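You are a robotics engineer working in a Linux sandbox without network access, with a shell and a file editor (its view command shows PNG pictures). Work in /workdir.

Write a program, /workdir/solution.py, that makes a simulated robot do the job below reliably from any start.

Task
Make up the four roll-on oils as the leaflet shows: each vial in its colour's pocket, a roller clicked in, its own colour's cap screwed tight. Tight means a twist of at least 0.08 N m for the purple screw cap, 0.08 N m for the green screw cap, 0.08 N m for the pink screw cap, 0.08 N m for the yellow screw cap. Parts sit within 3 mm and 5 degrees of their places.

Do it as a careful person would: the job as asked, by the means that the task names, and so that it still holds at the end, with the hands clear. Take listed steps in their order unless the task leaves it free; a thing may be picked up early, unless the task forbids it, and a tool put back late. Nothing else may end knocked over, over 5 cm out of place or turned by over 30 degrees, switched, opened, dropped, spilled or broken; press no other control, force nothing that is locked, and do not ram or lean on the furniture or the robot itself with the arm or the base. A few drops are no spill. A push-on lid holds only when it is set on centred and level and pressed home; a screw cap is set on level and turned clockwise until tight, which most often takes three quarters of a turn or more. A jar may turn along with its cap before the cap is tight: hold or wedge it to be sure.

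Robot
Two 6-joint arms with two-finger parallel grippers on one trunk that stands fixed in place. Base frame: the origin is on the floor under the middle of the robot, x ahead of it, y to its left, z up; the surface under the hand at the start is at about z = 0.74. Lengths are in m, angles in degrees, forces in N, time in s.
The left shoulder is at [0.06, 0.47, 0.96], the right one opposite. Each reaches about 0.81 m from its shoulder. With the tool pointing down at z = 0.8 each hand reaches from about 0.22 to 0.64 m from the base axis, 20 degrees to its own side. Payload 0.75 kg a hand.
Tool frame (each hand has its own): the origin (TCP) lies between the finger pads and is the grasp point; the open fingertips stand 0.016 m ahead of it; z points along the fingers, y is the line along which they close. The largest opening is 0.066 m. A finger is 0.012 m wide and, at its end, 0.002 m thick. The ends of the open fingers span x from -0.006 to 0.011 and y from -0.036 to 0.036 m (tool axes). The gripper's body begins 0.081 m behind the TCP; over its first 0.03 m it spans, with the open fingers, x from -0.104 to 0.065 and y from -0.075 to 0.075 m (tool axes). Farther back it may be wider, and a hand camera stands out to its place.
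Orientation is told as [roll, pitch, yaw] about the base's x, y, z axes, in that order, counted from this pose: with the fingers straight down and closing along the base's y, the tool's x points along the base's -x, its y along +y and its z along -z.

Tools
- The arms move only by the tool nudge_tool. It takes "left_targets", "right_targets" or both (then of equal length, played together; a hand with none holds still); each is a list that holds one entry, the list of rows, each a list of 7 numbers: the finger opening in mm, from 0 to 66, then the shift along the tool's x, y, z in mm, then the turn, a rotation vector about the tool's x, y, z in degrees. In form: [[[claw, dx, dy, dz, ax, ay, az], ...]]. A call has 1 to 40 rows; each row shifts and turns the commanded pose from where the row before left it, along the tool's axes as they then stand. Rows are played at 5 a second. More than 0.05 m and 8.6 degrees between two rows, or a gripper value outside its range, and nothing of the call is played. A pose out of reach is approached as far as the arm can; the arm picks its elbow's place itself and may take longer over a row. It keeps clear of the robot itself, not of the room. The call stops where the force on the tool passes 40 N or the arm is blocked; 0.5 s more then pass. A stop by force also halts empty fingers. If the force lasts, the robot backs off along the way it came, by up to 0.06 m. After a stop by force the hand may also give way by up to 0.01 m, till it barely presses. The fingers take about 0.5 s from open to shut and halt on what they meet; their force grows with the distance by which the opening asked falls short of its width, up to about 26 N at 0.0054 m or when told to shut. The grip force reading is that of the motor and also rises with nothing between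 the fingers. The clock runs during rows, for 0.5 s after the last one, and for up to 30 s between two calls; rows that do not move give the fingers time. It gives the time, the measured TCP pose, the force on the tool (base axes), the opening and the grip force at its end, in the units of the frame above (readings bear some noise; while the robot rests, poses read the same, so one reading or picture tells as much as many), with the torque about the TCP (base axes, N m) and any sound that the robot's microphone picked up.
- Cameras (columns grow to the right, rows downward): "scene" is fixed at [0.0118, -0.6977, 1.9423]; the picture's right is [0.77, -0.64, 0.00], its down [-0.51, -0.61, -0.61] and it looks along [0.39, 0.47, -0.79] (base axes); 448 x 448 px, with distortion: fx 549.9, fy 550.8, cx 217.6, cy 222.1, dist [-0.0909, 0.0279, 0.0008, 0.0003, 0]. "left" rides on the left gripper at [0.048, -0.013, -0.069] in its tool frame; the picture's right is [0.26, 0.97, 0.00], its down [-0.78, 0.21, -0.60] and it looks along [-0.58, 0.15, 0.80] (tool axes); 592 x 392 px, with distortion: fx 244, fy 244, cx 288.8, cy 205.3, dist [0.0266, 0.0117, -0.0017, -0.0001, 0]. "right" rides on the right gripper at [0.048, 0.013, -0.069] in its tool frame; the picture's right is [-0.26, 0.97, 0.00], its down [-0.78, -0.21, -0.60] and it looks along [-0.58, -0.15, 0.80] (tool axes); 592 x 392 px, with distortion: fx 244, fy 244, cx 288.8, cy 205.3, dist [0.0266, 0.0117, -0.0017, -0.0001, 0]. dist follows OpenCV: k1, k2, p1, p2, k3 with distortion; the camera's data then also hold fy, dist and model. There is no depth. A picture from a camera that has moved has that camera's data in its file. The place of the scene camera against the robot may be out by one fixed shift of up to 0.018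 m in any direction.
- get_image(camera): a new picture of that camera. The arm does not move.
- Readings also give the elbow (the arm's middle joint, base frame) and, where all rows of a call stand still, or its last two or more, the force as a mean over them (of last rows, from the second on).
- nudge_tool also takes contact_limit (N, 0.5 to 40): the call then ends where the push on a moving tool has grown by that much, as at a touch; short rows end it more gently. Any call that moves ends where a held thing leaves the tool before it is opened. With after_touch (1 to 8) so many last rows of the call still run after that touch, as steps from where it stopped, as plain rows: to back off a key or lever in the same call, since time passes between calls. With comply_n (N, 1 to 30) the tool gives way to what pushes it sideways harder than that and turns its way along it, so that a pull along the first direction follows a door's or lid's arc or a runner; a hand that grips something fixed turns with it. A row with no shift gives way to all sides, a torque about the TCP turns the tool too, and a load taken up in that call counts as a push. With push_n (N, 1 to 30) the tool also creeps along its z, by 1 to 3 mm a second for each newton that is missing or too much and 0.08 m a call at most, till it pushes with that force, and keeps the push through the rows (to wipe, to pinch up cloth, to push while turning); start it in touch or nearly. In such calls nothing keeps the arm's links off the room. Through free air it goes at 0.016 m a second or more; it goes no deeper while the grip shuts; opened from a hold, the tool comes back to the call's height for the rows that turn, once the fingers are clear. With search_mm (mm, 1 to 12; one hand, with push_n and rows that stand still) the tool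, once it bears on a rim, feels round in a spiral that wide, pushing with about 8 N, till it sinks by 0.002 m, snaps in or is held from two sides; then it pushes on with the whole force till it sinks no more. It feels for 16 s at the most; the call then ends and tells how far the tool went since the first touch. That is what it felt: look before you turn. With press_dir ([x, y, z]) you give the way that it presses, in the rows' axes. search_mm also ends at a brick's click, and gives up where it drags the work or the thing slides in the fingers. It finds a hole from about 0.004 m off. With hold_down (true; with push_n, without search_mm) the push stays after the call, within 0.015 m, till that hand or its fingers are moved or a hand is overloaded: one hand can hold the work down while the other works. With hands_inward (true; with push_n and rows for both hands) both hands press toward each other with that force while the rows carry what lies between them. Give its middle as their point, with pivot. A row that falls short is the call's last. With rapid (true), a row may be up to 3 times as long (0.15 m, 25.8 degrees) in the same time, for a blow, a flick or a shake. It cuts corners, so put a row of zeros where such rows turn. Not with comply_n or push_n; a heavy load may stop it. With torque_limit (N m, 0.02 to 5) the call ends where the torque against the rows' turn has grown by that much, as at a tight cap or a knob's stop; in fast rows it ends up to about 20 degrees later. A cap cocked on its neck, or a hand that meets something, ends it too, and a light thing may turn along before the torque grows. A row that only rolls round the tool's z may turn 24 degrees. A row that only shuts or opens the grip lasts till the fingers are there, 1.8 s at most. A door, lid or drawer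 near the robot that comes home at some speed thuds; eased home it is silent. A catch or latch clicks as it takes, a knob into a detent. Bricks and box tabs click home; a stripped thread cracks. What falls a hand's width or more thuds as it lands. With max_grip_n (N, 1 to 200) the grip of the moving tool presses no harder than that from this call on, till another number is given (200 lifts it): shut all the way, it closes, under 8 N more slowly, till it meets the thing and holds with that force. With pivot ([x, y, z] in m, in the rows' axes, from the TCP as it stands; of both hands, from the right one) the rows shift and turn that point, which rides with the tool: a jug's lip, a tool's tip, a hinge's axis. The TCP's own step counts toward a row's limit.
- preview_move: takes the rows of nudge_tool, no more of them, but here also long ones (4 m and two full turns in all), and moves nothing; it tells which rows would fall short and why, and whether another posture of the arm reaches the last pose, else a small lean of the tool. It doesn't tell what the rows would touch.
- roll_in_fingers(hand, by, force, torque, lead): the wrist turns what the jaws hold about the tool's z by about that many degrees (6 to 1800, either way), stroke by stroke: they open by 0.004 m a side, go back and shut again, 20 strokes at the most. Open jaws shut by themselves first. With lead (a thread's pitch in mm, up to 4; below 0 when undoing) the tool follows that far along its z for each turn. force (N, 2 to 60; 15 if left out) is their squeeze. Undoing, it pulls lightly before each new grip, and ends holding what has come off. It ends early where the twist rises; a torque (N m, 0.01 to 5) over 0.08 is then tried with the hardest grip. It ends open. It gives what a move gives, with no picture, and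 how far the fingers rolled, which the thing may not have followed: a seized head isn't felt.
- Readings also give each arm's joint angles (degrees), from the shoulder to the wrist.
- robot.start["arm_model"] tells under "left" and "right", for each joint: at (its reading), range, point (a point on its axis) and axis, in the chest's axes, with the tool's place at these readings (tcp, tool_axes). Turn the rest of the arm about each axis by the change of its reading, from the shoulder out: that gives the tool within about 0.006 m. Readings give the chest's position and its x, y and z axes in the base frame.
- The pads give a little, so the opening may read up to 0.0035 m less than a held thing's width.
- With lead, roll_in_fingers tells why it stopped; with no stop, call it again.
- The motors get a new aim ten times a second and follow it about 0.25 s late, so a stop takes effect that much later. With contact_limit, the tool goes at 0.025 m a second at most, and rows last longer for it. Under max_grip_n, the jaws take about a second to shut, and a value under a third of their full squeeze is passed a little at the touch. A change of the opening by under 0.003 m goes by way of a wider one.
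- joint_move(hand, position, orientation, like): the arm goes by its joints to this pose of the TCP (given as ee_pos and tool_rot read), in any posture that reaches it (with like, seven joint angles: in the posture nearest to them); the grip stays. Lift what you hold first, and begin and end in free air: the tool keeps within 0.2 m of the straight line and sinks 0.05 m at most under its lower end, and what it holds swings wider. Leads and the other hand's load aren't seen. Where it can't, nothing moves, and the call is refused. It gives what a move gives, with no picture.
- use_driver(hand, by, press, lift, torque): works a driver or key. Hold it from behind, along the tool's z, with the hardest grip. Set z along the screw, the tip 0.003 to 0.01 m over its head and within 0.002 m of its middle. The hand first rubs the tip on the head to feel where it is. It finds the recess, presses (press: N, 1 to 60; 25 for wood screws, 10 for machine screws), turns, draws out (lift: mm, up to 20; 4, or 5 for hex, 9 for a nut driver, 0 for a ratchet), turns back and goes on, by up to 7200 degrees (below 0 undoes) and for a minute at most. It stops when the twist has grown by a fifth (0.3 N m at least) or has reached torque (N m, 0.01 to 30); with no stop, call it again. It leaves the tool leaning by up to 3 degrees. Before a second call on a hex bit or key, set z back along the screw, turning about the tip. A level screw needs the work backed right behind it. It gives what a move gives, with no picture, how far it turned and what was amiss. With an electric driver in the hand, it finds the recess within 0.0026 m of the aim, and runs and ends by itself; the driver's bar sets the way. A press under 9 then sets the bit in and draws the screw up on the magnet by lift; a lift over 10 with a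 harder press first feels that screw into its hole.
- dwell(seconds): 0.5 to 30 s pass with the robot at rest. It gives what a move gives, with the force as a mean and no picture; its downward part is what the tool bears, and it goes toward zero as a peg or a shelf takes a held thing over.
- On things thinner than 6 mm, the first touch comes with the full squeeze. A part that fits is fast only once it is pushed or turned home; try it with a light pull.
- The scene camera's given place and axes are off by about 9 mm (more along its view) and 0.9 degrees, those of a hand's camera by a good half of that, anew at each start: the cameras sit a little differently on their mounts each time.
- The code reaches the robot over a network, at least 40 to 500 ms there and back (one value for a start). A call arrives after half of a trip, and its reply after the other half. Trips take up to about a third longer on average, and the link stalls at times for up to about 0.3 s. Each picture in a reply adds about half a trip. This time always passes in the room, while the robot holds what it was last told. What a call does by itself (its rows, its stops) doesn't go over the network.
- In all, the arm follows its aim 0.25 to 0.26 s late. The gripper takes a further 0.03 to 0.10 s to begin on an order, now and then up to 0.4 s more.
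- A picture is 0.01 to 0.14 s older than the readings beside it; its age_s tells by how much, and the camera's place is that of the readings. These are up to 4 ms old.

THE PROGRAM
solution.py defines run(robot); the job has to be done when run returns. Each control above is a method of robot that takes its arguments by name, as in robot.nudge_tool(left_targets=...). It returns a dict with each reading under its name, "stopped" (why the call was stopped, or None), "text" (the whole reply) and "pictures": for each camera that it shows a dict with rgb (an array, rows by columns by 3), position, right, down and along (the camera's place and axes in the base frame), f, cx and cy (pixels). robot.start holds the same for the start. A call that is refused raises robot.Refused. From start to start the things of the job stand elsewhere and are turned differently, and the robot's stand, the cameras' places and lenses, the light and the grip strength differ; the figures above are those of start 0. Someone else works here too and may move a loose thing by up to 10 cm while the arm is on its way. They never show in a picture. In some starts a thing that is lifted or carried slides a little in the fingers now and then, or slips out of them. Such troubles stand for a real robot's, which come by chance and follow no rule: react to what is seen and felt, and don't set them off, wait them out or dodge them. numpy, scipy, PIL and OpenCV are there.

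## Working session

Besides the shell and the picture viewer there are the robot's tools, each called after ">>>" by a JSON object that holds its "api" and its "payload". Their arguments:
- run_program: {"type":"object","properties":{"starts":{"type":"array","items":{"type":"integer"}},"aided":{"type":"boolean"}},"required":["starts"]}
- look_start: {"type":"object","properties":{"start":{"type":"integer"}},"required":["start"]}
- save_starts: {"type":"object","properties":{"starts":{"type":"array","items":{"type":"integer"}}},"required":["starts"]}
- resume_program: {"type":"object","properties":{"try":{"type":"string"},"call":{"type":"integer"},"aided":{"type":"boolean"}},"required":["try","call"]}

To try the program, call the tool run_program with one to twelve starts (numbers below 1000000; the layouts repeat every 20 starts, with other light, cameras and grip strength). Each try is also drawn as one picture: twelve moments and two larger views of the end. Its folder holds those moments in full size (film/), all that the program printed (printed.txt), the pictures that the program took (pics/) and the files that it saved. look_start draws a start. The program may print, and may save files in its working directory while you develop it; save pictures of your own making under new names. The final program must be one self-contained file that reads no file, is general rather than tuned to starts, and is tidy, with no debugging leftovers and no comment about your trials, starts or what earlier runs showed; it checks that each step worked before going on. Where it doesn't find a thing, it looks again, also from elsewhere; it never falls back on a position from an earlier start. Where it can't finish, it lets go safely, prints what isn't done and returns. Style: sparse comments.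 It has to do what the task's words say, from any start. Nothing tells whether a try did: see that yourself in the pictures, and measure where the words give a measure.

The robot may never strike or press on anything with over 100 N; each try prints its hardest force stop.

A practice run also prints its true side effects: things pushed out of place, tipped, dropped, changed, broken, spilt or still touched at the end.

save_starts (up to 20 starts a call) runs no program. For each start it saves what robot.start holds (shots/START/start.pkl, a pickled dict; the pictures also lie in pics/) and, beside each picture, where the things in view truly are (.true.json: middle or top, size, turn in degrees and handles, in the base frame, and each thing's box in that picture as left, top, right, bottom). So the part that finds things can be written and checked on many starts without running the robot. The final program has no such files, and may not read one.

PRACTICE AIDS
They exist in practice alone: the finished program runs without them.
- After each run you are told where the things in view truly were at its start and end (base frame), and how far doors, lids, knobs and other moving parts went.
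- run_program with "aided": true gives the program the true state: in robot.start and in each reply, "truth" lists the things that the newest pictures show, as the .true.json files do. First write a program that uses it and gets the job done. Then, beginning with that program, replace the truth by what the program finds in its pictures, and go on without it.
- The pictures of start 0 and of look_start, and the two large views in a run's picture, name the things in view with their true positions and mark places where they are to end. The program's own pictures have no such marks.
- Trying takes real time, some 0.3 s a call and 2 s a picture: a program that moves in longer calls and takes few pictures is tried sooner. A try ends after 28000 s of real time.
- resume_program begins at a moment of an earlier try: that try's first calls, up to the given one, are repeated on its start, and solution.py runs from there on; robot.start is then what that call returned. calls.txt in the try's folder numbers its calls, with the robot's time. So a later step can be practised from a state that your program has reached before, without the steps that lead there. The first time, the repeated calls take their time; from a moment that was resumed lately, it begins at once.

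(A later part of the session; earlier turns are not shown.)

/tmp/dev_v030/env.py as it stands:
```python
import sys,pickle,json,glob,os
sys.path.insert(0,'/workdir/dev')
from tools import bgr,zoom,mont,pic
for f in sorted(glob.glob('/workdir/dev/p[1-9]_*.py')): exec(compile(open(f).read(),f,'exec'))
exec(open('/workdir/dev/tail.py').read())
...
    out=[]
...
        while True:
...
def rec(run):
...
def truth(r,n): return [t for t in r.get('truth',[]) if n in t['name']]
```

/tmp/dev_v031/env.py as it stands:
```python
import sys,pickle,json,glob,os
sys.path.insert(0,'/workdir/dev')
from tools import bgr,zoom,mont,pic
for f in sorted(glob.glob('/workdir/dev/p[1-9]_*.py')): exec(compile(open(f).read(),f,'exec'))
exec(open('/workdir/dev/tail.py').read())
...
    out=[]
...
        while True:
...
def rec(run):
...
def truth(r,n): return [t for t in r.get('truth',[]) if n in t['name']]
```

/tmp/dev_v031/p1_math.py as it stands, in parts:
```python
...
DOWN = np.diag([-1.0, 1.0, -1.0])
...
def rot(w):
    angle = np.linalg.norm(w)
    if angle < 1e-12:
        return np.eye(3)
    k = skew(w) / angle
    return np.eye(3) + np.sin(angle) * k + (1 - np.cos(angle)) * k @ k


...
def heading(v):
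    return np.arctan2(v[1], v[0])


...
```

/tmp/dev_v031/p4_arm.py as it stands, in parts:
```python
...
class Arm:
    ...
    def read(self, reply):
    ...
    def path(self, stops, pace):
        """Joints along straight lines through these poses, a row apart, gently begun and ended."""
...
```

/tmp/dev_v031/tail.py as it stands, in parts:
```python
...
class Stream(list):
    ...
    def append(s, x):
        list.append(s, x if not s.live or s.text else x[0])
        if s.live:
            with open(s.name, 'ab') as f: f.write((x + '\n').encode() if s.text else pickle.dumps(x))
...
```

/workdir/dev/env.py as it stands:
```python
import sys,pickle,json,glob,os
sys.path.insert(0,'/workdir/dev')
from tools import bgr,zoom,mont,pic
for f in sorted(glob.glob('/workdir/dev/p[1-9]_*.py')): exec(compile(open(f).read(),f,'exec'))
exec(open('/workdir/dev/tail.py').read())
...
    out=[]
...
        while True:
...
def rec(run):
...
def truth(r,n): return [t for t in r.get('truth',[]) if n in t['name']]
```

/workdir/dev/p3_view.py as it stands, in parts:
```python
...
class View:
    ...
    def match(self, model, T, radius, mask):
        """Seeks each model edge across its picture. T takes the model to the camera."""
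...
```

```bash
cd /workdir; (cd dev; python3 jumps.py '032*' | grep -v 'in hand roller[0-9] \[.\{1,16\}\] tilt [012] [012]' | cut -c1-200 | head -60); for r in 032_start49 032_start51 032_start52; do echo == $r; grep -E -B12 -m2 'RETRY vial' runs/$r/notes.txt | grep -v -e calibrate -e '^\.' | cut -c1-200; done
```

```text
== 032_start49 662
  18 nudge_tool slate filling block [553 -90 754] -> [542   8 754] yaw -80.0 -80.0 tilt 0  hand dist [495, 167] [495, 115]
  101 in hand lemon oil vial [ 0.3  0.2 -1.1] tilt 0 4
  147 nudge_tool lemon oil vial [ 272 -131  794] -> [ 271 -131  788] yaw -144.0 -143.0 tilt 0 held hand dist [8, 296] [8, 296]
== 032_start51 714
  412 nudge_tool lavender oil vial [411 -49 795] -> [411 -50 788] yaw -154.0 -153.0 tilt 0  hand dist [412, 46] [412, 47]
  412 nudge_tool purple screw cap [411 -47 836] -> [411 -50 830] yaw 155.0 156.0 tilt 0 held hand dist [396, 5] [396, 6]
  412 nudge_tool roller2 [411 -47 833] -> [411 -50 827] yaw -39.0 -39.0 tilt 0 held hand dist [397, 8] [397, 9]
== 032_start52 504
  75 in hand mint oil vial [ 0.4  0.6 -0.9] tilt 0 4
  78 in hand mint oil vial [ 0.2 -0.3 -0.4] tilt 4 0
  87 in hand mint oil vial [-0.3 -0.1 -1.2] tilt 1 5
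  91 in hand mint oil vial [-0.9 -2.2 -2.7] tilt 5 1
  170 in hand rose oil vial [ 0.5 -0.1 -0.7] tilt 0 4
  173 in hand rose oil vial [0.6 0.4 0.5] tilt 4 0
  181 in hand rose oil vial [-0.4 -0.3 -1.5] tilt 1 6
  184 in hand rose oil vial [-0.3  0.  -0. ] tilt 6 1
  193 in hand rose oil vial [-0.2  0.9 -0.9] tilt 1 6
  197 in hand rose oil vial [-1.  -1.7 -2.8] tilt 7 1
== 032_start54 624
  314 in hand pink screw cap [ 2.9 -2.4 -0. ] tilt 1 1
  315 in hand pink screw cap [ 1.1 -4.7  0.1] tilt 1 1
  316 in hand pink screw cap [-2.8 -3.2 -0. ] tilt 1 1
  317 in hand pink screw cap [-4.9 -1.6 -0.1] tilt 1 1
  318 in hand pink screw cap [-3.1  2.9 -0.3] tilt 1 1
  319 in hand pink screw cap [-1.2  3.9 -0. ] tilt 1 1
  331 in hand pink screw cap [ 4.4 -3.  -0.2] tilt 1 1
  332 in hand pink screw cap [ 0.9 -4.9  0.1] tilt 1 1
  333 in hand pink screw cap [-3.4 -4.1 -0.1] tilt 1 2
  334 in hand pink screw cap [-4.1 -0.8 -0. ] tilt 2 2
  335 in hand pink screw cap [-3.9  2.  -0.1] tilt 2 2
  336 in hand pink screw cap [-1.4  4.8 -0.2] tilt 2 1
  348 in hand pink screw cap [ 3.3 -2.6  0. ] tilt 1 1
  405 in hand purple screw cap [ 3.5 -3.1 -0.6] tilt 0 0
  406 in hand purple screw cap [-0.1 -4.4  0.7] tilt 0 1
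  407 in hand purple screw cap [-2.5 -2.4  0.1] tilt 1 1
  408 in hand purple screw cap [-4.6 -1.1 -0.7] tilt 1 1
  409 in hand purple screw cap [-3.4  2.4  0.4] tilt 1 1
  410 in hand purple screw cap [-0.4  4.5 -0.2] tilt 1 1
  419 in hand purple screw cap [ 3.7 -3.5  0.1] tilt 1 1
  420 in hand purple screw cap [ 0.1 -4.6  0.2] tilt 1 2
  421 in hand purple screw cap [-3.1 -3.3  0.1] tilt 2 2
  422 in hand purple screw cap [-3.7 -0.4 -0.2] tilt 2 3
  422 in hand roller3 [-3.7 -0.5 -0.2] tilt 2 3
  424 in hand purple screw cap [-4.1  2.7 -0.3] tilt 3 2
  424 in hand roller3 [-4.2  2.7 -1.3] tilt 3 2
  497 in hand yellow screw cap [ 3.7 -2.6  0.1] tilt 1 1
  498 in hand yellow screw cap [ 1.1 -4.   0. ] tilt 1 1
  499 in hand yellow screw cap [-2.6 -4.3 -0.1] tilt 1 2
  500 in hand yellow screw cap [-4.7 -1.3  0. ] tilt 2 2
  501 in hand yellow screw cap [-4.1  2.7 -0.1] tilt 2 2
  502 in hand yellow screw cap [-1.   4.8 -0.2] tilt 2 1
  512 in hand yellow screw cap [ 4.3 -2.3  0.1] tilt 1 1
  513 in hand yellow screw cap [ 0.9 -4.3  0. ] tilt 1 1
  514 in hand yellow screw cap [-2.6 -4.8  0. ] tilt 1 1
  515 in hand yellow screw cap [-4.7 -0.6 -0.1] tilt 1 2
  516 in hand yellow screw cap [-4.3  2.2  0. ] tilt 2 2
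  517 in hand yellow screw cap [-1.9  4.1 -0.1] tilt 2 1
  525 in hand yellow screw cap [ 4.9 -2.6 -0.1] tilt 1 1
  526 in hand yellow screw cap [ 0.  -4.9 -0.1] tilt 1 1
== 032_start49
   87 over 0.025 [ 0.4  -0.2  -0.01 -0.03 -0.28  0.25] lemon oi[271, -131, 829]/-143/0
   89   held 71 106  [-0.09  0.16  0.13 -0.36 -0.02 -0.46] 0.0232 lemon oi[270, -131, 807]/-143/1
   89   block 36 191 204 [-0.1   0.42  0.06  0.   -0.02 -0.02]
   89 over 0.005 [-0.47 -0.26 -2.18  0.46  0.09  0.75] lemon oi[270, -131, 807]/-143/1
   92 in [ 1.61 -2.81 13.62 -1.04 -0.48  0.24] [-3.   8.3  7. ] lemon oi[272, -134, 803]/-144/3
   94   held 43 74 SLID 65 80 [ 2.    0.73 -1.14 -1.22  3.98 -0.26] 0.0232 lemon oi[272, -134, 803]/-144/3
   94 RETRY vial
--
   98   held 85 102  [-0.07 -0.05 -0.06  0.13 -0.14  0.36] 0.0232 lemon oi[272, -131, 832]/-145/0
   98   block 36 193 209 [-0.57 -0.46 -0.35 -0.05  0.01 -0.01]
   98 over 0.025 [ 1.1  -0.12  2.46  0.01 -0.35 -0.38] lemon oi[272, -131, 832]/-145/0
  100   held 79 105  [-0.17  0.13  0.25 -0.08 -0.09  0.07] 0.0232 lemon oi[270, -131, 810]/-144/0
  100   block 36 184 197 [ 0.   -0.55  0.09 -0.12 -0.02 -0.02]
  100 over 0.005 [-0.28 -0.28  0.25  0.25 -0.24  0.03] lemon oi[270, -131, 810]/-144/0
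  101 in [ 1.84 -2.66 12.97 -0.99 -0.5   0.15] [-2.7  4.3 10.1] lemon oi[273, -134, 803]/-144/4
  103   held 40 74 SLID 70 88 [ 2.72  0.94 -1.94 -1.43  5.97 -0.63] 0.0232 lemon oi[273, -134, 803]/-144/4
  103 RETRY vial
== 032_start51
  155   block 60 20 82 [-0.94 -1.06  0.27 -0.39 -0.2  -1.11]
  155   block 60 20 142 [ 2.53  0.69  3.11  0.11 -0.11  2.82]
  155   block 60 19 67 [-7.83 -5.29 -3.24  0.25  1.28 -2.57]
  155 over 0.005 [-0.81  1.16 -1.54  0.26 -0.28  0.31] lavender[409, -49, 808]/-151/1
  160 in [ 1.37 -1.97 13.62 -0.56 -0.52 -0.31] [-5.4  8.6  2.9] lavender[411, -53, 803]/-152/1
  162   held 54 70  [ 0.83  0.33 -0.56 -0.53  1.58 -0.75] 0.023 lavender[411, -53, 803]/-151/2
  162 RETRY vial
--
  168   block 60 15 111 [ 0.07  0.1  -0.14 -0.2   0.08 -1.01]
  168   block 60 20 59 [-9.53 -5.86 -3.15  0.39  0.23  0.41]
  168   block 60 21 102 [-5.33 -4.18 -2.06  0.35 -0.25 -3.26]
  168 over 0.005 [ 0.31 -1.13 -0.54 -0.02 -0.1  -0.04] lavender[410, -51, 809]/-153/0
  173 in [ 1.99 -1.91 12.7  -0.83 -0.62  0.2 ] [-5.1  7.9  9. ] lavender[411, -52, 802]/-153/2
  175   held 53 72  [ 1.3  -0.88 -1.13  0.57  2.37 -0.28] 0.023 lavender[411, -53, 802]/-152/3
  175 RETRY vial
== 032_start52
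   61   held 85 105  [ 0.05 -0.03 -0.03  0.06  0.1   0.03] 0.0227 mint oil[356, -49, 828]/-163/0
   61   block 36 161 177 [-0.01  0.13 -0.02 -0.11 -0.   -0.07]
   61 over 0.025 [ 1.2  -1.42 -1.37  0.29  0.09  0.01] mint oil[356, -49, 828]/-163/0
   63   held 71 106  [-0.31  0.24  0.15 -0.44 -0.35 -0.25] 0.0227 mint oil[355, -48, 809]/-163/1
   63   block 36 188 198 [-0.24 -0.28  0.19  0.06 -0.05  0.04]
   63 over 0.005 [ 0.19 -0.96 -0.73 -0.27 -0.33  0.58] mint oil[355, -48, 809]/-163/1
   64 in [ 0.6  -1.35 12.72 -0.57 -0.47  0.12] [-5.4  9.2  6.2] mint oil[356, -50, 802]/-163/2
   66   held 50 70  [ 1.03 -0.06 -0.95  0.1   2.04 -0.44] 0.0227 mint oil[356, -50, 804]/-163/2
   66 RETRY vial
--
   70 over 0.025 [-1.17 -1.22 -0.11  0.14 -0.   -0.13] mint oil[354, -49, 829]/-163/1
   72   held 66 100  [-0.41  0.15  0.2  -0.27 -0.48 -0.04] 0.0227 mint oil[354, -49, 808]/-163/1
   72   block 36 175 188 [-0.34 -0.05 -0.07  0.08 -0.    0.02]
   72 over 0.005 [-1.13 -1.79 -1.04 -0.48 -0.28  0.05] mint oil[354, -49, 808]/-163/1
   75 in [ 1.18 -2.77 13.03 -0.95 -0.41  0.04] [-5.2  8.1  9. ] mint oil[356, -51, 802]/-163/4
   77   held 32 62 SLID 53 67 [ 2.67 -0.07 -2.22  0.14  5.5  -0.51] 0.0227 mint oil[356, -51, 802]/-163/4
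   77 RETRY vial
```

```bash
cd /workdir; cat dev/jumps.py; cat dev/env.py; cat dev/views.py; sed -n 1,80p dev/g7.py; grep -n -B8 -A3 ' in \[' runs/032_start49/notes.txt | grep -v calibrate | sed -n 1,70p | cut -c1-230
```

```text
"""Lists what moved while no hand held it, and how held things sit in the hand."""
from env import *
import sys
def key(ts):
    out={}; k=0
    for t in ts:
        n=t['name']
        if n=='roller ball': n='roller%d'%k; k+=1
        out[n]=t
    return out if k in (0,4) else {n:t for n,t in out.items() if not n.startswith('roller') or 'board' in n}
for run in sorted(glob.glob('/workdir/runs/'+sys.argv[1])):
    if not os.path.exists(run+'/rec.pk'): continue
    S,R=rec(os.path.basename(run)); print('==',os.path.basename(run),len(R))
    last=key(S['truth']); hands={s:(np.array(S[s+'_ee_pos']),None,0.066) for s in ('left','right')}; rel={}
    for i,(n,kw,r) in enumerate(R,1):
        before=dict(hands)
        for s in hands:
            if s+'_ee_pos' in r: hands[s]=(np.array(r[s+'_ee_pos']),Rotation.from_euler('xyz',r[s+'_tool_rot'],degrees=True).as_matrix()@DOWN,r[s+'_opening'])
        if r.get('heard') and 'snap' not in str(r['heard']): print(' ',i,'heard',r['heard'])
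        if r.get('stopped'): print(' ',i,'stopped',r['stopped'])
        for name,t in key(r.get('truth',[])).items():
            if name in last:
                a,b=np.array(last[name]['centre']),np.array(t['centre'])
                near=[s for s in hands if np.linalg.norm(hands[s][0]-b)<0.03 and hands[s][2]<0.026]
                was=[s for s in hands if np.linalg.norm(before[s][0]-a)<0.03 and before[s][2]<0.026]
                if not near and (np.linalg.norm(a-b)>0.005 or abs(t['tilt']-last[name]['tilt'])>5) and not ('block' in name and hands['right'][2]<0.005):
                    print(' ',i,n,name,(a*1000).round().astype(int),'->',(b*1000).round().astype(int),'yaw',last[name]['yaw'],t['yaw'],'tilt',t['tilt'],'held' if was else '', 'hand dist',[int(1000*np.linalg.norm(h[0]-a)) for h in before.values()],[int(1000*np.linalg.norm(h[0]-a)) for h in hands.values()])
                if near and was and hands[near[0]][1] is not None and before[near[0]][1] is not None:
                    s=near[0]; d=(b-hands[s][0])@hands[s][1]-(a-before[s][0])@before[s][1]
                    if np.linalg.norm(b-a)<0.04 and np.linalg.norm(d)>0.003 or abs(t['tilt']-last[name]['tilt'])>3: print(' ',i,'in hand',name,(d*1000).round(1),'tilt',last[name]['tilt'],t['tilt'])
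            last[name]=t
import sys,pickle,json,glob,os
sys.path.insert(0,'/workdir/dev')
from tools import bgr,zoom,mont,pic
for f in sorted(glob.glob('/workdir/dev/p[1-9]_*.py')): exec(compile(open(f).read(),f,'exec'))
exec(open('/workdir/dev/tail.py').read())
def stream(f):
    out=[]
    with open(f,'rb') as h:
        while True:
            try: out.append(pickle.load(h))
            except Exception: return out
def rec(run):
    if os.path.exists(f'/workdir/runs/{run}/rec.pkl'): return pickle.load(open(f'/workdir/runs/{run}/rec.pkl','rb'))
    a=stream(f'/workdir/runs/{run}/rec.pk'); return a[0],a[1:]
def truth(r,n): return [t for t in r.get('truth',[]) if n in t['name']]
from env import *
from shapefit import draw
import functools
V=pickle.load(open('/workdir/my/v1.pkl','rb'))+pickle.load(open('/workdir/my/v2.pkl','rb'))
@functools.lru_cache(1)
def R_(run): return rec(run)
class Dummy: pass
def view(d):
    S,R=R_(d['run']); r=Dummy(); r.start=S; a=Arm(r,d['side']); a.offsets,a.mount,a.white,a.doubt=d['offsets'],d['mount'],d['white'],d['doubt']; a.calibrated_at=d['joints']
    return View(a,pic(R[d['i']-1][2]),d['joints'],d['opening'])
from views import *
import env,time,sys
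env.mark=lambda *a:None
SH={'Vial':VIAL,'Cap':CAP,'Roller':ROLLER}
def job_for(d,v):
    j=Job.__new__(Job); j.block=d['block']; j.load=None; j.vials,j.rollers=d['vials'],d['rollers']; j.tight=d['caps']
    j.caps={c:CAP_TIGHT if c in d['caps'] else 0.065 for c in d['capped']}; return j
if sys.argv[1]=='block':
    rng=np.random.default_rng(0); out=[]; prev=None
    for d in V:
        if d['title']=='held': prev=d
        if d['title']!='block' or rng.random()>.5: continue
        v=view(d); j=job_for(d,v); T0=d['block']
        if prev and prev['i']==d['i'] and prev['run']==d['run']:
            j.load=Load(v.arm,SH[prev['items'][0][0]],np.eye(4)); j.load.held=inv(v.tool)@prev['items'][0][1]
        j.block=stepped(T0,rng.normal(size=6)*[.003,.003,0,0,0,.015]); NOTES.clear(); t=time.time(); b0=v.tool
        T=j.see_block(v); t=time.time()-t
        n=[x.split() for x in NOTES if ' block ' in x]; h,s=int(n[-1][3]),int(n[-1][4])
        g=show(gap(T0,b0@inv(v.tool)@T)) if T is not None else np.full(6,99)
        out.append(np.r_[h,h/s,len(n),t,np.abs(g[:2]).max(),abs(g[2])])
        if h/s<.8 or len(n)>1 or np.abs(g[:3]).max()>1.5: print(d['run'][-2:],d['i'],h,s,len(n),g)
    print(len(out),np.percentile(out,[0,5,50,95,100],axis=0))
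else:
    import collections; res=collections.defaultdict(list); last={}
    for d in V:
        if d['title']=='white' and d['items']:
            v=view(d); T=max((T for _,T in d['items']),key=lambda T:T[1,3]); floor=apply(v.tool,finger_corners(v.opening,1)[0])[2]
            geo=inv(v.tool)@upright(np.r_[T[:2,3],floor],v.arm.facing(T[:3,3])); geo[1,3]=0
        if d['title']!='held' or d['run'][-2:]=='41': continue
        sh=SH[d['items'][0][0]]; v=view(d); T=d['items'][0][1]
        if sh is VIAL and T[2,3]<.76: continue
        if sh is ROLLER: T=v.tool@geo
        if sh is CAP and abs(T[2,2])<.998: continue
        T=v.fit(sh,T,v.in_hand(inv(v.tool)@T,[1.5 if sh is VIAL else .4]*3,[1]*3),v.mask(),(4,3,2,2)).pose
        for slide in (0,2,4,8,16):
            if slide>sh.height/MM/1.5: continue
            j=job_for(d,v); j.load=Load(v.arm,sh,np.eye(4)); j.load.held=inv(v.tool)@shifted(T,Z*slide*MM); j.load.settled=True; NOTES.clear()
            try: g=show(gap(T,j.see_held(v))); e=np.linalg.norm(g[:3])
            except Trouble: e=99
            res[sh.name,slide].append((e,'SLID' in NOTES[-1],int(NOTES[-1].split()[2])/max(1,int(NOTES[-1].split()[3]))))
    for k,x in sorted(res.items()):
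        x=np.array(x); print(k,len(x),'err',np.percentile(x[:,0],[50,90,100]),'>2mm',(x[:,0]>2).sum(),'trouble',(x[:,0]==99).sum(),'slid',x[:,1].sum(),'still share',np.percentile(x[:,2],[0,5,50,100]))
    d=[d for d in V if d['run'][-2:]=='41' and d['i']==85 and d['title']=='held'][0]; v=view(d)
    j=job_for(d,v); j.load=Load(v.arm,VIAL,np.eye(4)); j.load.held=inv(v.tool)@d['items'][0][1]; j.see_held(v); print(NOTES[-1])
86-.  61 move left miss [ 0.93  0.25 -0.41 -0.06  0.11 -0.13] [ 0.16 -0.07  0.06 -0.35  0.04  0.48] [-1.  1.  1.  1. -1. -1.] [ 0.01  0.03  0.13  0.02 -0.34 -0.09]
87-   62   held 79 107  [-0.08  0.1   0.16 -0.1  -0.02 -0.05] 0.0231 mint oil[358, -67, 809]/-144/0
88-   62   block 36 200 203 [-0.08  0.52  0.06  0.03 -0.    0.04]
90-   62 over 0.005 [ 0.83 -0.8  -0.11  0.   -0.04 -0.08] mint oil[358, -67, 809]/-144/0
91-.  63 move left miss [-0.09  0.86 -1.28  0.   -0.03 -0.04] [ 0.03  0.05 -0.37  0.03  0.34  0.04] [ 1. -1.  1. -1. -1.  1.] [ 0.06  0.01  0.15 -0.08 -0.33  0.05]
92-.  64 move left miss [-0.69 -0.34 -0.67 -0.11  0.12 -0.02] [-0.03 -0.03 -0.08 -0.2   0.15  0.07] [ 1.  1. -1.  1.  1.  1.] [ 0.07  0.02  0.04 -0.07 -0.23  0.06]
93-.  65 move left miss [ 0.3   0.33  0.9  -0.04  0.04  0.16] [ 0.04  0.12 -0.06 -0.01 -0.06 -0.13] [ 0.  1.  1. -1. -1.  1.] [ 0.07  0.01  0.01 -0.13 -0.18  0.08]
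94:   65 in [ 0.3   0.33 -0.1  -0.04  0.04  0.16] [ 0.3 -0.8 -0.9] mint oil[357, -66, 789]/-143/0
95-   67   held 65 71  [-0.29 -0.17  0.15  0.31 -0.24  0.22] 0.0231 mint oil[357, -66, 789]/-143/0
96-.  70 move left miss [ 1.04 -1.34  1.47 -0.17 -0.09 -0.06] [ 0.04 -0.1   0.44 -0.07 -0.14  0.16] [ 1. -1.  1.  1.  1.  1.] [ 0.07  0.01  0.01 -0.13 -0.18  0.08]
97-   71   block 36 258 271 [ 0.54 -0.49 -0.17 -0.03 -0.09  0.04]
--
137-.  88 move left miss [-0.64  0.71 -2.62  0.34  0.23  0.15] [-0.02 -0.29  0.16 -0.1  -0.28 -0.11] [-1.  1.  1.  1. -1.  1.] [-0.05  0.04 -0.12  0.11  0.04 -0.29]
138-   89   held 71 106  [-0.09  0.16  0.13 -0.36 -0.02 -0.46] 0.0232 lemon oi[270, -131, 807]/-143/1
139-   89   block 36 191 204 [-0.1   0.42  0.06  0.   -0.02 -0.02]
141-   89 over 0.005 [-0.47 -0.26 -2.18  0.46  0.09  0.75] lemon oi[270, -131, 807]/-143/1
142-.  90 move left miss [-0.53  0.31 -1.76  0.25  0.09 -0.18] [-0.01 -0.2   0.11 -0.13 -0.15  0.25] [-1. -1.  1.  1. -1. -1.] [-0.05 -0.04 -0.08  0.08 -0.04 -0.32]
143-.  91 move left miss [ 0.8  -0.08 -0.83 -0.1   0.07 -0.05] [ 0.11 -0.09 -0.01 -0.18  0.2   0.21] [-1. -1.  1. -1. -1.  1.] [-0.06 -0.1  -0.04  0.05 -0.09 -0.25]
144-.  92 move left miss [ 1.61 -2.81 14.62 -1.04 -0.48  0.24] [-0.01  1.26  0.12  0.27 -0.29 -0.32] [ 1.  1.  1. -1. -1.  1.] [-0.02 -0.13 -0.04 -0.01 -0.03 -0.19]
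145:   92 in [ 1.61 -2.81 13.62 -1.04 -0.48  0.24] [-3.   8.3  7. ] lemon oi[272, -134, 803]/-144/3
146-   94   held 43 74 SLID 65 80 [ 2.    0.73 -1.14 -1.22  3.98 -0.26] 0.0232 lemon oi[272, -134, 803]/-144/3
147-   94 RETRY vial
148-.  95 move left miss [-0.42 -0.48  1.52 -0.08 -0.02  0.11] [-0.08  0.08  0.14  0.09 -0.17 -0.21] [ 1.  1.  1. -1. -1.  1.] [-0.02 -0.13 -0.04 -0.01 -0.03 -0.19]
--
157-   98 over 0.025 [ 1.1  -0.12  2.46  0.01 -0.35 -0.38] lemon oi[272, -131, 832]/-145/0
158-.  99 move left miss [-0.61  0.53  0.07  0.26  0.01  0.04] [-0.07  0.02  0.06  0.09 -0.34 -0.1 ] [ 1.  1.  1. -1. -1.  1.] [-0.03 -0.07  0.03  0.07 -0.15 -0.25]
159-  100   held 79 105  [-0.17  0.13  0.25 -0.08 -0.09  0.07] 0.0232 lemon oi[270, -131, 810]/-144/0
160-  100   block 36 184 197 [ 0.   -0.55  0.09 -0.12 -0.02 -0.02]
162-  100 over 0.005 [-0.28 -0.28  0.25  0.25 -0.24  0.03] lemon oi[270, -131, 810]/-144/0
163-. 101 move left miss [ 1.84 -2.66 13.97 -0.99 -0.5   0.15] [ 0.02  1.22  0.08  0.3  -0.25 -0.24] [-1.  1.  1. -1. -1.  1.] [-0.06 -0.06  0.05  0.09 -0.25 -0.27]
164:  101 in [ 1.84 -2.66 12.97 -0.99 -0.5   0.15] [-2.7  4.3 10.1] lemon oi[273, -134, 803]/-144/4
165-  103   held 40 74 SLID 70 88 [ 2.72  0.94 -1.94 -1.43  5.97 -0.63] 0.0232 lemon oi[273, -134, 803]/-144/4
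166-  103 RETRY vial
167-. 104 move left miss [-1.07 -1.48  1.77  0.01  0.03 -0.13] [-0.13 -0.02  0.44 -0.3  -0.4   0.31] [ 1.  1.  1. -1. -1.  1.] [-0.06 -0.06  0.05  0.09 -0.25 -0.27]
--
176-  107 over 0.025 [ 2.4   0.57  1.54 -0.25 -0.45 -0.85] lemon oi[273, -130, 831]/-145/1
177-. 108 move left miss [ 0.3   0.05 -0.36  0.1   0.06  0.02] [ 0.04 -0.09  0.14 -0.14 -0.15  0.14] [ 1.  1. -1. -1. -1.  1.] [-0.05 -0.04  0.13  0.05 -0.3  -0.14]
178-  109   held 81 109  [-0.43  0.2   0.19 -0.12 -0.51  0.24] 0.0232 lemon oi[271, -131, 809]/-144/0
179-  109   block 36 168 177 [-0.28 -0.12  0.   -0.1   0.04 -0.  ]
181-  109 over 0.005 [ 0.39 -0.81  0.22 -0.09 -0.5  -0.09] lemon oi[271, -131, 809]/-144/0
182-. 110 move left miss [ 1.9  -1.95 14.05 -1.   -0.56  0.24] [ 0.01  1.38 -0.22  0.61 -0.13 -0.58] [-1.  1.  1. -1. -1.  1.] [-0.04 -0.06  0.18  0.01 -0.35 -0.1 ]
183:  110 in [ 1.9  -1.95 13.05 -1.   -0.56  0.24] [-2.7  6.7  7.9] lemon oi[272, -133, 802]/-144/3
184-  112   held 58 78  [ 0.17  0.92 -0.57 -1.27  0.84  0.4 ] 0.0233 lemon oi[272, -133, 802]/-144/3
185-  112 RETRY vial
186-  112 TROUBLE put_vial the yellow vial does not go into its pocket lemon oi[272, -133, 802]/-144/3
--
229-. 139 move left miss [-0.05  0.76 -1.89  0.24  0.01  0.02] [-0.01 -0.13 -0.06  0.08 -0.05 -0.04] [-1.  1.  1.  1. -1. -1.] [-0.02  0.02  0.12 -0.03 -0.18 -0.09]
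230-  140   held 76 106  [-0.1   0.25  0.3  -0.35  0.11 -0.19] 0.0231 lemon oi[271, -131, 808]/-144/0
231-  140   block 36 190 209 [-0.08  0.22  0.06  0.   -0.02 -0.02]
233-  140 over 0.005 [ 0.22 -0.17 -1.5   0.51 -0.16  0.31] lemon oi[271, -131, 808]/-144/0
234-. 141 move left miss [-1.13  0.43 -1.75 -0.02  0.2  -0.06] [-0.03  0.03 -0.39 -0.21  0.33  0.05] [-1. -1.  1.  1. -1. -1.] [-0.02 -0.03  0.11 -0.   -0.2  -0.1 ]
235-. 142 move left miss [-0.15  0.52 -0.47  0.09  0.05  0.01] [ 0.01  0.03 -0.13 -0.03  0.    0.01] [-1.  1. -1. -1.  1.  1.] [-0.03 -0.02 -0.01 -0.07 -0.1  -0.09]
236-. 143 move left miss [ 0.77 -0.22  4.1   0.06 -0.07  0.29] [ 0.    0.21  0.42  0.14 -0.71 -0.23] [ 0.  1.  1. -1. -1.  1.] [-0.03 -0.01 -0.05 -0.07 -0.1  -0.08]
237:  143 in [ 0.77 -0.22  3.1   0.06 -0.07  0.29] [-2.8  8.  -0.8] lemon oi[272, -131, 792]/-144/0
238-  145   held 60 73  [ 0.13 -0.33 -0.28  0.47  0.06  0.12] 0.0231 lemon oi[272, -131, 793]/-144/0
239-. 148 move left miss [-1.09 -1.26  0.54 -0.31 -0.19 -0.14] [-0.16  0.06 -0.12  0.2   0.39 -0.17] [ 1. -1.  1. -1.  1.  1.] [-0.03 -0.01 -0.05 -0.07 -0.1  -0.08]
240-  149   block 36 306 325 [ 0.29  0.94 -0.21  0.15  0.02  0.05]
--
277-  165 over 0.025 [ 0.34 -0.24  1.88  0.16 -0.26  0.19] rose oil[314, -99, 831]/-143/0
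278-. 166 move left miss [-0.54  0.34 -2.89  0.23  0.18  0.31] [-0.06 -0.33  0.13  0.08 -0.13 -0.41] [-1.  1.  1.  1. -1.  1.] [-0.02  0.15 -0.11 -0.14 -0.11  0.16]
279-  167   held 72 107  [-0.13 -0.23  0.32  0.27  0.   -0.11] 0.0231 rose oil[314, -99, 807]/-143/0
280-  167   block 36 227 259 [-0.36  0.5  -0.17  0.04  0.05  0.02]
282-  167 over 0.005 [-0.05 -0.52 -2.85  0.14  0.29  0.23] rose oil[314, -99, 807]/-143/0
283-. 168 move left miss [ 0.91 -0.32 -0.91 -0.02 -0.23 -0.12] [ 0.02 -0.16  0.08  0.23  0.2   0.03] [ 1. -1.  1. -1. -1. -1.] [-0.04  0.05 -0.07 -0.12 -0.15  0.04]
284-. 169 move left miss [ 0.39  0.04  0.37  0.01 -0.11 -0.01] [ 0.01  0.02  0.01  0.13 -0.01 -0.04] [ 0.  1.  1. -1. -1.  1.] [-0.03  0.01 -0.05 -0.05 -0.09  0.05]
285:  169 in [ 0.39  0.04 -0.63  0.01 -0.11 -0.01] [-0.6  0.8 -0.6] rose oil[314, -98, 788]/-143/0
286-  171   held 60 72  [-0.07  0.36 -0.12 -0.15 -0.06  0.43] 0.0231 rose oil[314, -99, 788]/-143/0
287-. 174 move left miss [ 0.8  -0.1   1.52 -0.29 -0.05  0.31] [ 0.05  0.17 -0.09  0.11  0.16 -0.35] [ 1. -1.  1.  1.  1.  1.] [-0.03  0.01 -0.05 -0.05 -0.09  0.05]
288-  175   block 36 293 334 [-0.24 -0.11 -0.24  0.03  0.15 -0.02]
--
```

```bash
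cd /workdir; cat > dev/h1.py <<'EOF'
from env import *
import re,sys
rows=[]
for run in sorted(glob.glob('/workdir/runs/03[012]*')):
    if not os.path.exists(run+'/rec.pk'): continue
    S,R=rec(os.path.basename(run)); L=open(run+'/notes.txt').read().splitlines()
    for k,l in enumerate(L):
        m=re.match(r' *(\d+) in \[(.*?)\]',l)
        if not m or ' oi[' not in l and 'oil[' not in l and 'lavender[' not in l or 'roller' in l: continue
        i=int(m[1]); g=np.array(m[2].split(),float)
        r=R[i-2][2]; p=np.array(r['left_ee_pos'])
        vs=[t for t in r['truth'] if 'vial' in t['name']]
        if not vs: continue
        t=min(vs,key=lambda t:np.linalg.norm(np.array(t['centre'])-p))
        if np.linalg.norm(np.array(t['centre'])-p)>.05: continue
        fin=[np.array(u['centre']) for n,kw,rr in R[i:] for u in rr.get('truth',[]) if u['name']==t['name'] and abs(u['centre'][2]-.788)<.001]
        if not fin: continue
        fin=np.mean(fin[:25],0); yaw=np.radians(t['yaw'])
        d=(np.array(t['centre'])-fin)*1000; Rm=Rotation.from_euler('xyz',r['left_tool_rot'],degrees=True).as_matrix()@DOWN
        h=heading(-Rm[:,0]); d=d@rot(Z*h)
        prev=[x for x in L[k-6:k] if 'move left' in x]; way=re.findall(r'\[(.*?)\]',prev[-1])[2]
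        pm=np.array(re.findall(r'\[(.*?)\]',prev[-2])[0].split(),float)[:3]@rot(Z*h) if len(prev)>1 else np.zeros(3)
        print(run[-11:],i,t['name'][:5],'FAIL' if g[2]>8 else 'ok  ','true fwd/left',d.round(1),'tilt',t['tilt'],'premiss',pm.round(1),'after',(g[:3]@rot(Z*h)).round(1),way)
        rows.append(np.r_[g[2]>8,d,run[-11:-8]=='030'])
rows=np.array(rows)
for old in (1,0):
  for f in (0,1):
    x=rows[(rows[:,0]==f)&(rows[:,4]==old)]; print(old,f,len(x),x.mean(0),x.std(0))
EOF
cd dev; python3 h1.py; grep -n -A32 'def put_vial' /tmp/dev_v030/p5_job.py; grep -n 'grip_height' /tmp/dev_v030/p2_shapes.py
```

```text
383:    def put_vial(self, colour):
384-        arm = self.left
385-
386-        def see(view, known=None):
387-            return self.see_vial(view, colour, known)
388-
389-        def grasp(vial):
390-            return aimed(apply(vial, Z * 41 * MM), heading(vial[:3, 0]), VIAL_TILT, np.array([3, 0, 8]) * MM)
391-
392-        def goal(view, covers=()):
393-            return self.block @ pose(POCKETS[colour], rot(Z * np.pi / 2))
394-
395-        arm.grip = 46 * MM
396-        vial = self.close_in(arm, self.seek(arm, see, AREAS["vials"], colour + " vial"), see, grasp, (0.07, 0.035))
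397-        arm.settle(backed(grasp(vial), 0.02), grasp(vial), pace=8 * MM)
398-        held = inv(arm.pose) @ vial
399-        self.take(arm, 20 * MM, 26 * MM)
400-        arm.move(shifted(arm.pose, Z * 0.02), pace=8 * MM)
401-        held = self.see_held(arm.look(), VIAL, held)
402-        held, T = self.carry(arm, VIAL, held, goal, (0.06, 0.02, 0.005))
403-        arm.move(shifted(T, -Z * POCKET_DEPTH), pace=3 * MM, learn=False)
404-        note("in", show(gap(shifted(T, -Z * POCKET_DEPTH), arm.pose)), arm.reading("contact_force"), truths(arm))
405-        view = arm.look()
406-        held = self.see_held(view, VIAL, held, BLOCK_TOP + 1 * MM)
407-        if (view.tool @ held)[2, 3] > BLOCK_TOP - 9 * MM:
408-            raise Trouble(f"the {colour} vial has not gone into its pocket")
409-        self.release(arm, 34 * MM)
410-        self.vials.add(colour)
411-        arm.move(backed(arm.pose, 0.06), pace=10 * MM)
412-        view = arm.look()
413-        self.see_block(view)
414-        fit = view.fit(VIAL, self.seat(colour), spread(3, 5, 2, 3), view.mask(), above=BLOCK_TOP + 1 * MM)
415-        note("seated", colour, fit.hits, fit.seen, show(gap(self.seat(colour), fit.pose)))Traceback (most recent call last):
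  File "/workdir/dev/h1.py", line 11, in <module>
    r=R[i-2][2]; p=np.array(r['left_ee_pos'])
                            ~^^^^^^^^^^^^^^^
KeyError: 'left_ee_pos'
```

```bash
cd /workdir/dev; python3 - <<'EOF'
s=open('h1.py').read()
s=s.replace("r=R[i-2][2]; p=","r=R[i-2][2]; r=r if 'left_ee_pos' in r else dict(R[i-3][2],truth=r['truth']); p=")
open('h1.py','w').write(s)
EOF
python3 h1.py
```

```text
030_start41 65 lemon ok   true fwd/left [-1.3 -0.5 20. ] tilt 1 premiss [-0.4  0.4 -0.5] after [0.8 0.2 1.1]  0.  1.  1. -1. -1.  1.
030_start41 96 mint  FAIL true fwd/left [-3.1 -1.8  4. ] tilt 4 premiss [ 0.7 -0.9  2.6] after [ 6.4  2.2 19. ]  0.  1. -1. -1. -1.  1.
030_start42 62 lemon ok   true fwd/left [-0.6 -0.8 21. ] tilt 0 premiss [ 0.1 -0.5  0.1] after [0.4 0.1 0.3]  1.  1.  1. -1. -1.  1.
030_start42 93 mint  ok   true fwd/left [-2.1  0.4 21. ] tilt 0 premiss [-0.6  0.5 -0.1] after [ 0.6  0.1 -0.3]  0.  1.  1. -1. -1.  1.
030_start42 118 laven ok   true fwd/left [-1.4 -0.3 21. ] tilt 1 premiss [-0.5  0.7 -0. ] after [0.2 0.2 0.2]  1.  1.  1. -1. -1.  1.
030_start42 144 rose  ok   true fwd/left [ 0.5  0.8 19. ] tilt 2 premiss [-0.6  0.5 -0.5] after [0.4 0.1 2.1]  1.  1.  1. -1. -1.  1.
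030_start46 63 lemon ok   true fwd/left [-1.9  0.5 21. ] tilt 0 premiss [-1.2 -0.5  0.2] after [ 0.6 -0.6  0.8]  1.  1.  1. -1. -1.  1.
030_start46 89 mint  ok   true fwd/left [-1.   0.3 21. ] tilt 0 premiss [-0.5 -0.  -0.5] after [ 0.7 -0.5  1.6]  1.  1.  1. -1. -1.  1.
030_start46 117 laven ok   true fwd/left [-0.7  1.2 22. ] tilt 0 premiss [-0.2  0.3  0.7] after [ 0.1 -0.3 -0.2]  0.  1.  1.  1. -1. -1.
030_start46 140 rose  ok   true fwd/left [-0. -0. 21.] tilt 1 premiss [ 0.2 -0.5 -0.2] after [0.2 0.  2. ]  1.  1.  1. -1. -1.  1.
030_start47 82 lemon ok   true fwd/left [-1.4 -0.3 26. ] tilt 1 premiss [1.3 0.3 3.7] after [1.4 0.3 3.2]  1.  1.  1. -1. -1.  1.
030_start47 111 mint  ok   true fwd/left [-2.2  0.2 21. ] tilt 0 premiss [ 0.2  0.3 -0.9] after [1.5 0.2 0. ]  1.  1.  1.  1. -1.  1.
030_start47 138 laven ok   true fwd/left [-1.4 -0.3 22. ] tilt 0 premiss [-0.4 -0.4 -0.4] after [0.6 0.2 2.8] -1.  1.  1.  1. -1. -1.
030_start47 166 rose  ok   true fwd/left [-4.5  0.4 21. ] tilt 1 premiss [-1.4  0.9 -1.6] after [1.7 0.6 3.2]  0.  1.  1.  1. -1.  1.
030_start49 66 lemon ok   true fwd/left [-1.6 -1.5 22. ] tilt 1 premiss [-0.4  0.7 -0. ] after [1.2 1.7 0.7]  0.  1.  1.  1. -1. -1.
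030_start49 93 mint  ok   true fwd/left [-0.8 -1.9 20. ] tilt 1 premiss [-0.1 -0.2 -1.4] after [0.8 1.9 3.9] -1.  1.  1.  1. -1. -1.
030_start49 119 laven ok   true fwd/left [-1.3 -0.6 22. ] tilt 0 premiss [-0.6  1.2 -0.1] after [0.8 1.5 2.1] -1.  1.  1.  1. -1. -1.
030_start49 147 rose  ok   true fwd/left [-1.3 -0.6 21. ] tilt 1 premiss [-0.2  0.8 -0.5] after [1.2 1.6 0.6]  1.  1.  1.  1. -1. -1.
031_start41 66 mint  ok   true fwd/left [-1.8 -1.3 21. ] tilt 1 premiss [-0.9 -0.2  0. ] after [0.8 0.1 0.1]  1.  1.  1. -1. -1.  1.
031_start41 94 lemon ok   true fwd/left [ 1.7 -0.9 21. ] tilt 1 premiss [ 0.9  0.1 -0.3] after [-0.   0.2  0.5]  0.  1.  1. -1. -1.  1.
031_start41 121 rose  ok   true fwd/left [-0. -0. 22.] tilt 0 premiss [-0.1 -0.3  0.9] after [ 0.6 -0.1  0.8] -1.  1. -1. -1. -1.  1.
031_start41 151 laven ok   true fwd/left [-0.9  0.4 20. ] tilt 1 premiss [-1.2  0.7 -0.5] after [0.5 0.1 0.4]  0.  1. -1.  1. -1. -1.
031_start46 64 mint  ok   true fwd/left [ 0.  0. 21.] tilt 0 premiss [-1.8 -0.6 -0.7] after [ 0.2 -0.7  0.8]  1.  1.  1. -1. -1.  1.
031_start46 90 lemon ok   true fwd/left [-0. -0. 21.] tilt 0 premiss [-0.3 -0.   0.1] after [-0.2 -0.1  0.3]  1.  1.  1. -1. -1.  1.
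031_start46 115 rose  ok   true fwd/left [-0.1  0.  21. ] tilt 1 premiss [-0.8  0.3  0.9] after [-0.1 -0.2  0.4]  1.  1.  1. -1. -1.  1.
031_start46 140 laven ok   true fwd/left [ 0.4 -1.4 21. ] tilt 1 premiss [-0.1 -0.7 -0.4] after [ 0.2  0.6 -0.2] -1.  1.  1.  1. -1.  1.
032_start49 65 mint  ok   true fwd/left [-0.6 -0.8 21. ] tilt 1 premiss [-0.1 -0.8 -0.7] after [-0.1  0.4 -0.1]  0.  1.  1. -1. -1.  1.
032_start49 92 lemon FAIL true fwd/left [  4.9 -16.4  21. ] tilt 1 premiss [ 0.5  0.6 -0.8] after [ 3.2 -0.3 13.6]  1.  1.  1. -1. -1.  1.
032_start49 101 lemon FAIL true fwd/left [  4.9 -16.4  22. ] tilt 0 premiss [-0.8 -0.2  0.1] after [ 3.2 -0.  13. ] -1.  1.  1. -1. -1.  1.
032_start49 110 lemon FAIL true fwd/left [  5.8 -17.   22. ] tilt 0 premiss [ 0.1  0.3 -0.4] after [ 2.7  0.4 13. ] -1.  1.  1. -1. -1.  1.
032_start49 143 lemon ok   true fwd/left [-0.6 -0.8 21. ] tilt 0 premiss [-0.5  0.2 -0.5] after [0.6 0.5 3.1]  0.  1.  1. -1. -1.  1.
032_start49 169 rose  ok   true fwd/left [ 0.7 -0.5 21. ] tilt 0 premiss [ 0.8  0.6 -0.9] after [ 0.2  0.3 -0.6]  0.  1.  1. -1. -1.  1.
032_start49 194 laven ok   true fwd/left [-0.6 -0.8 21. ] tilt 0 premiss [-0.4 -0.6 -1. ] after [-0.4  0.8 -0.4] -1.  1.  1.  1. -1. -1.
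032_start51 64 mint  ok   true fwd/left [-1.3 -0.4 21. ] tilt 0 premiss [-1.1 -0.  -0.8] after [-0.  -0.1  0.2] -1.  1.  1.  1. -1. -1.
032_start51 93 rose  ok   true fwd/left [ 0.5 -1.4 20. ] tilt 0 premiss [ 0.3 -0.6 -1. ] after [-0.1  1.4 -0.1]  0.  1.  1. -1. -1.  1.
032_start51 124 lemon ok   true fwd/left [-0.  -2.2 22. ] tilt 0 premiss [ 0.  -0.6  0.6] after [-0.3  0.2  0.8] -1.  1.  1. -1. -1.  1.
032_start51 160 laven FAIL true fwd/left [-0.4 -0.9 23. ] tilt 0 premiss [ 0.6 -0.5  1.5] after [ 2.4  0.3 13.6] -1.  1.  1.  1. -1. -1.
032_start51 173 laven FAIL true fwd/left [-1.7 -1.4 23. ] tilt 1 premiss [-0.9  0.1  0.8] after [ 2.6  0.9 12.7]  0.  1.  1.  1. -1. -1.
032_start51 184 laven FAIL true fwd/left [-0.4 -0.9 22. ] tilt 0 premiss [ 0.5 -0.1 -0.2] after [ 2.1  1.  12.9]  1.  1.  1. -1. -1.  1.
032_start51 227 laven ok   true fwd/left [-1.3 -0.4 21. ] tilt 0 premiss [-0.4  0.8 -0.8] after [ 0.6  1.1 -1. ]  1.  1.  1.  1. -1. -1.
032_start52 64 mint  FAIL true fwd/left [-0. -0. 21.] tilt 1 premiss [-0.3 -0.1 -1. ] after [ 1.5  0.2 12.7] -1.  1.  1.  1. -1. -1.
032_start52 75 mint  FAIL true fwd/left [ 0.7 -1.2 22. ] tilt 0 premiss [ 0.8 -0.5  0.6] after [ 3.   0.4 13. ] -1.  1.  1.  1. -1. -1.
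032_start52 87 mint  FAIL true fwd/left [-0. -0. 22.] tilt 1 premiss [0.1 0.2 0.3] after [ 3.5  0.2 13.1]  0.  1.  1.  1. -1. -1.
032_start52 117 mint  ok   true fwd/left [-0.7  1.2 21. ] tilt 1 premiss [-0.1  0.5 -1. ] after [ 0.2  0.  -0.5] -1.  1.  1.  1. -1. -1.
032_start52 142 lemon ok   true fwd/left [-0. -0. 21.] tilt 0 premiss [-1.   0.3 -0.3] after [ 0.1  0.  -0.5] -1.  1.  1.  1. -1. -1.
032_start54 60 lemon ok   true fwd/left [ 0.9 -0.5 20. ] tilt 0 premiss [ 0.5 -0.  -0.7] after [-0.1  0.  -0.2] -1.  1.  1. -1. -1.  1.
032_start54 86 rose  ok   true fwd/left [-0.8  0.6 21. ] tilt 0 premiss [-0.   0.3 -0.5] after [ 0.5 -0.2  0.2]  1.  1.  1. -1. -1.  1.
032_start54 113 laven ok   true fwd/left [-1.4 -0.2 21. ] tilt 0 premiss [-0.7 -0.3 -0.8] after [0.5 0.2 0. ] -1.  1. -1.  1. -1. -1.
032_start54 141 mint  ok   true fwd/left [-0. -0. 21.] tilt 0 premiss [-0.   0.2 -0.6] after [ 0.3 -0.  -0.5]  1.  1.  1. -1. -1.  1.
032_start56 131 mint  ok   true fwd/left [-0.2 -1.  21. ] tilt 0 premiss [-0.2  0.2  0. ] after [-0.4 -0.  -0.5]  1.  1.  1.  1. -1. -1.
032_start56 161 lemon ok   true fwd/left [ 0.7 -1.1 20. ] tilt 1 premiss [ 0.1 -0.1 -0.9] after [-0.   0.1 -0.1]  0.  1.  1.  1. -1. -1.
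032_start56 188 rose  FAIL true fwd/left [ 1.5 -1.4 22. ] tilt 0 premiss [0.8 0.1 1. ] after [ 1.8 -0.2 13.6]  0.  1.  1.  1. -1. -1.
032_start56 197 rose  ok   true fwd/left [-0.4 -0.9 20. ] tilt 1 premiss [-0.9  0.1 -1.3] after [-0.2  0.8 -0.4]  0.  1.  1.  1. -1. -1.
032_start56 225 laven ok   true fwd/left [ 1.2  0.7 20. ] tilt 1 premiss [ 0.1  1.  -0.8] after [-0.5  0.4  0.5]  0.  1.  1.  1. -1. -1.
032_start58 93 mint  FAIL true fwd/left [ 1.7  1.2 22. ] tilt 0 premiss [1.6 1.2 1.4] after [ 3.5  1.  14.7]  1.  1.  1. -1. -1.  1.
032_start58 106 mint  ok   true fwd/left [-1.4  1.7 21. ] tilt 1 premiss [-1.7  0.9  0.5] after [-0.1 -0.4  0.5]  1.  1. -1. -1. -1.  0.
032_start58 133 lemon ok   true fwd/left [-0.4  1.3 20. ] tilt 0 premiss [-0.8  0.5 -0.8] after [ 0.2 -0.6  0.3]  0.  1. -1. -1. -1.  1.
032_start58 159 rose  ok   true fwd/left [-0.4  1.3 21. ] tilt 0 premiss [-0.5  0.8 -0.1] after [ 0.1 -0.4  1.6]  1.  1.  1. -1. -1.  1.
032_start58 193 laven ok   true fwd/left [-0.4  1.4 18. ] tilt 1 premiss [-1.   0.5 -2.2] after [-0.  -0.8  0.8]  0.  1.  1.  1. -1. -1.
1 0 17 [ 0.   -1.35 -0.17 21.29  1.  ] [0.   1.03 0.76 1.4  0.  ]
1 1 1 [ 1.   -3.1  -1.84  4.    1.  ] [0. 0. 0. 0. 0.]
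0 0 30 [ 0.   -0.24 -0.2  20.73  0.  ] [0.   0.8  0.95 0.73 0.  ]
0 1 11 [ 1.    1.54 -4.95 22.    0.  ] [0.   2.43 7.18 0.6  0.  ]
```

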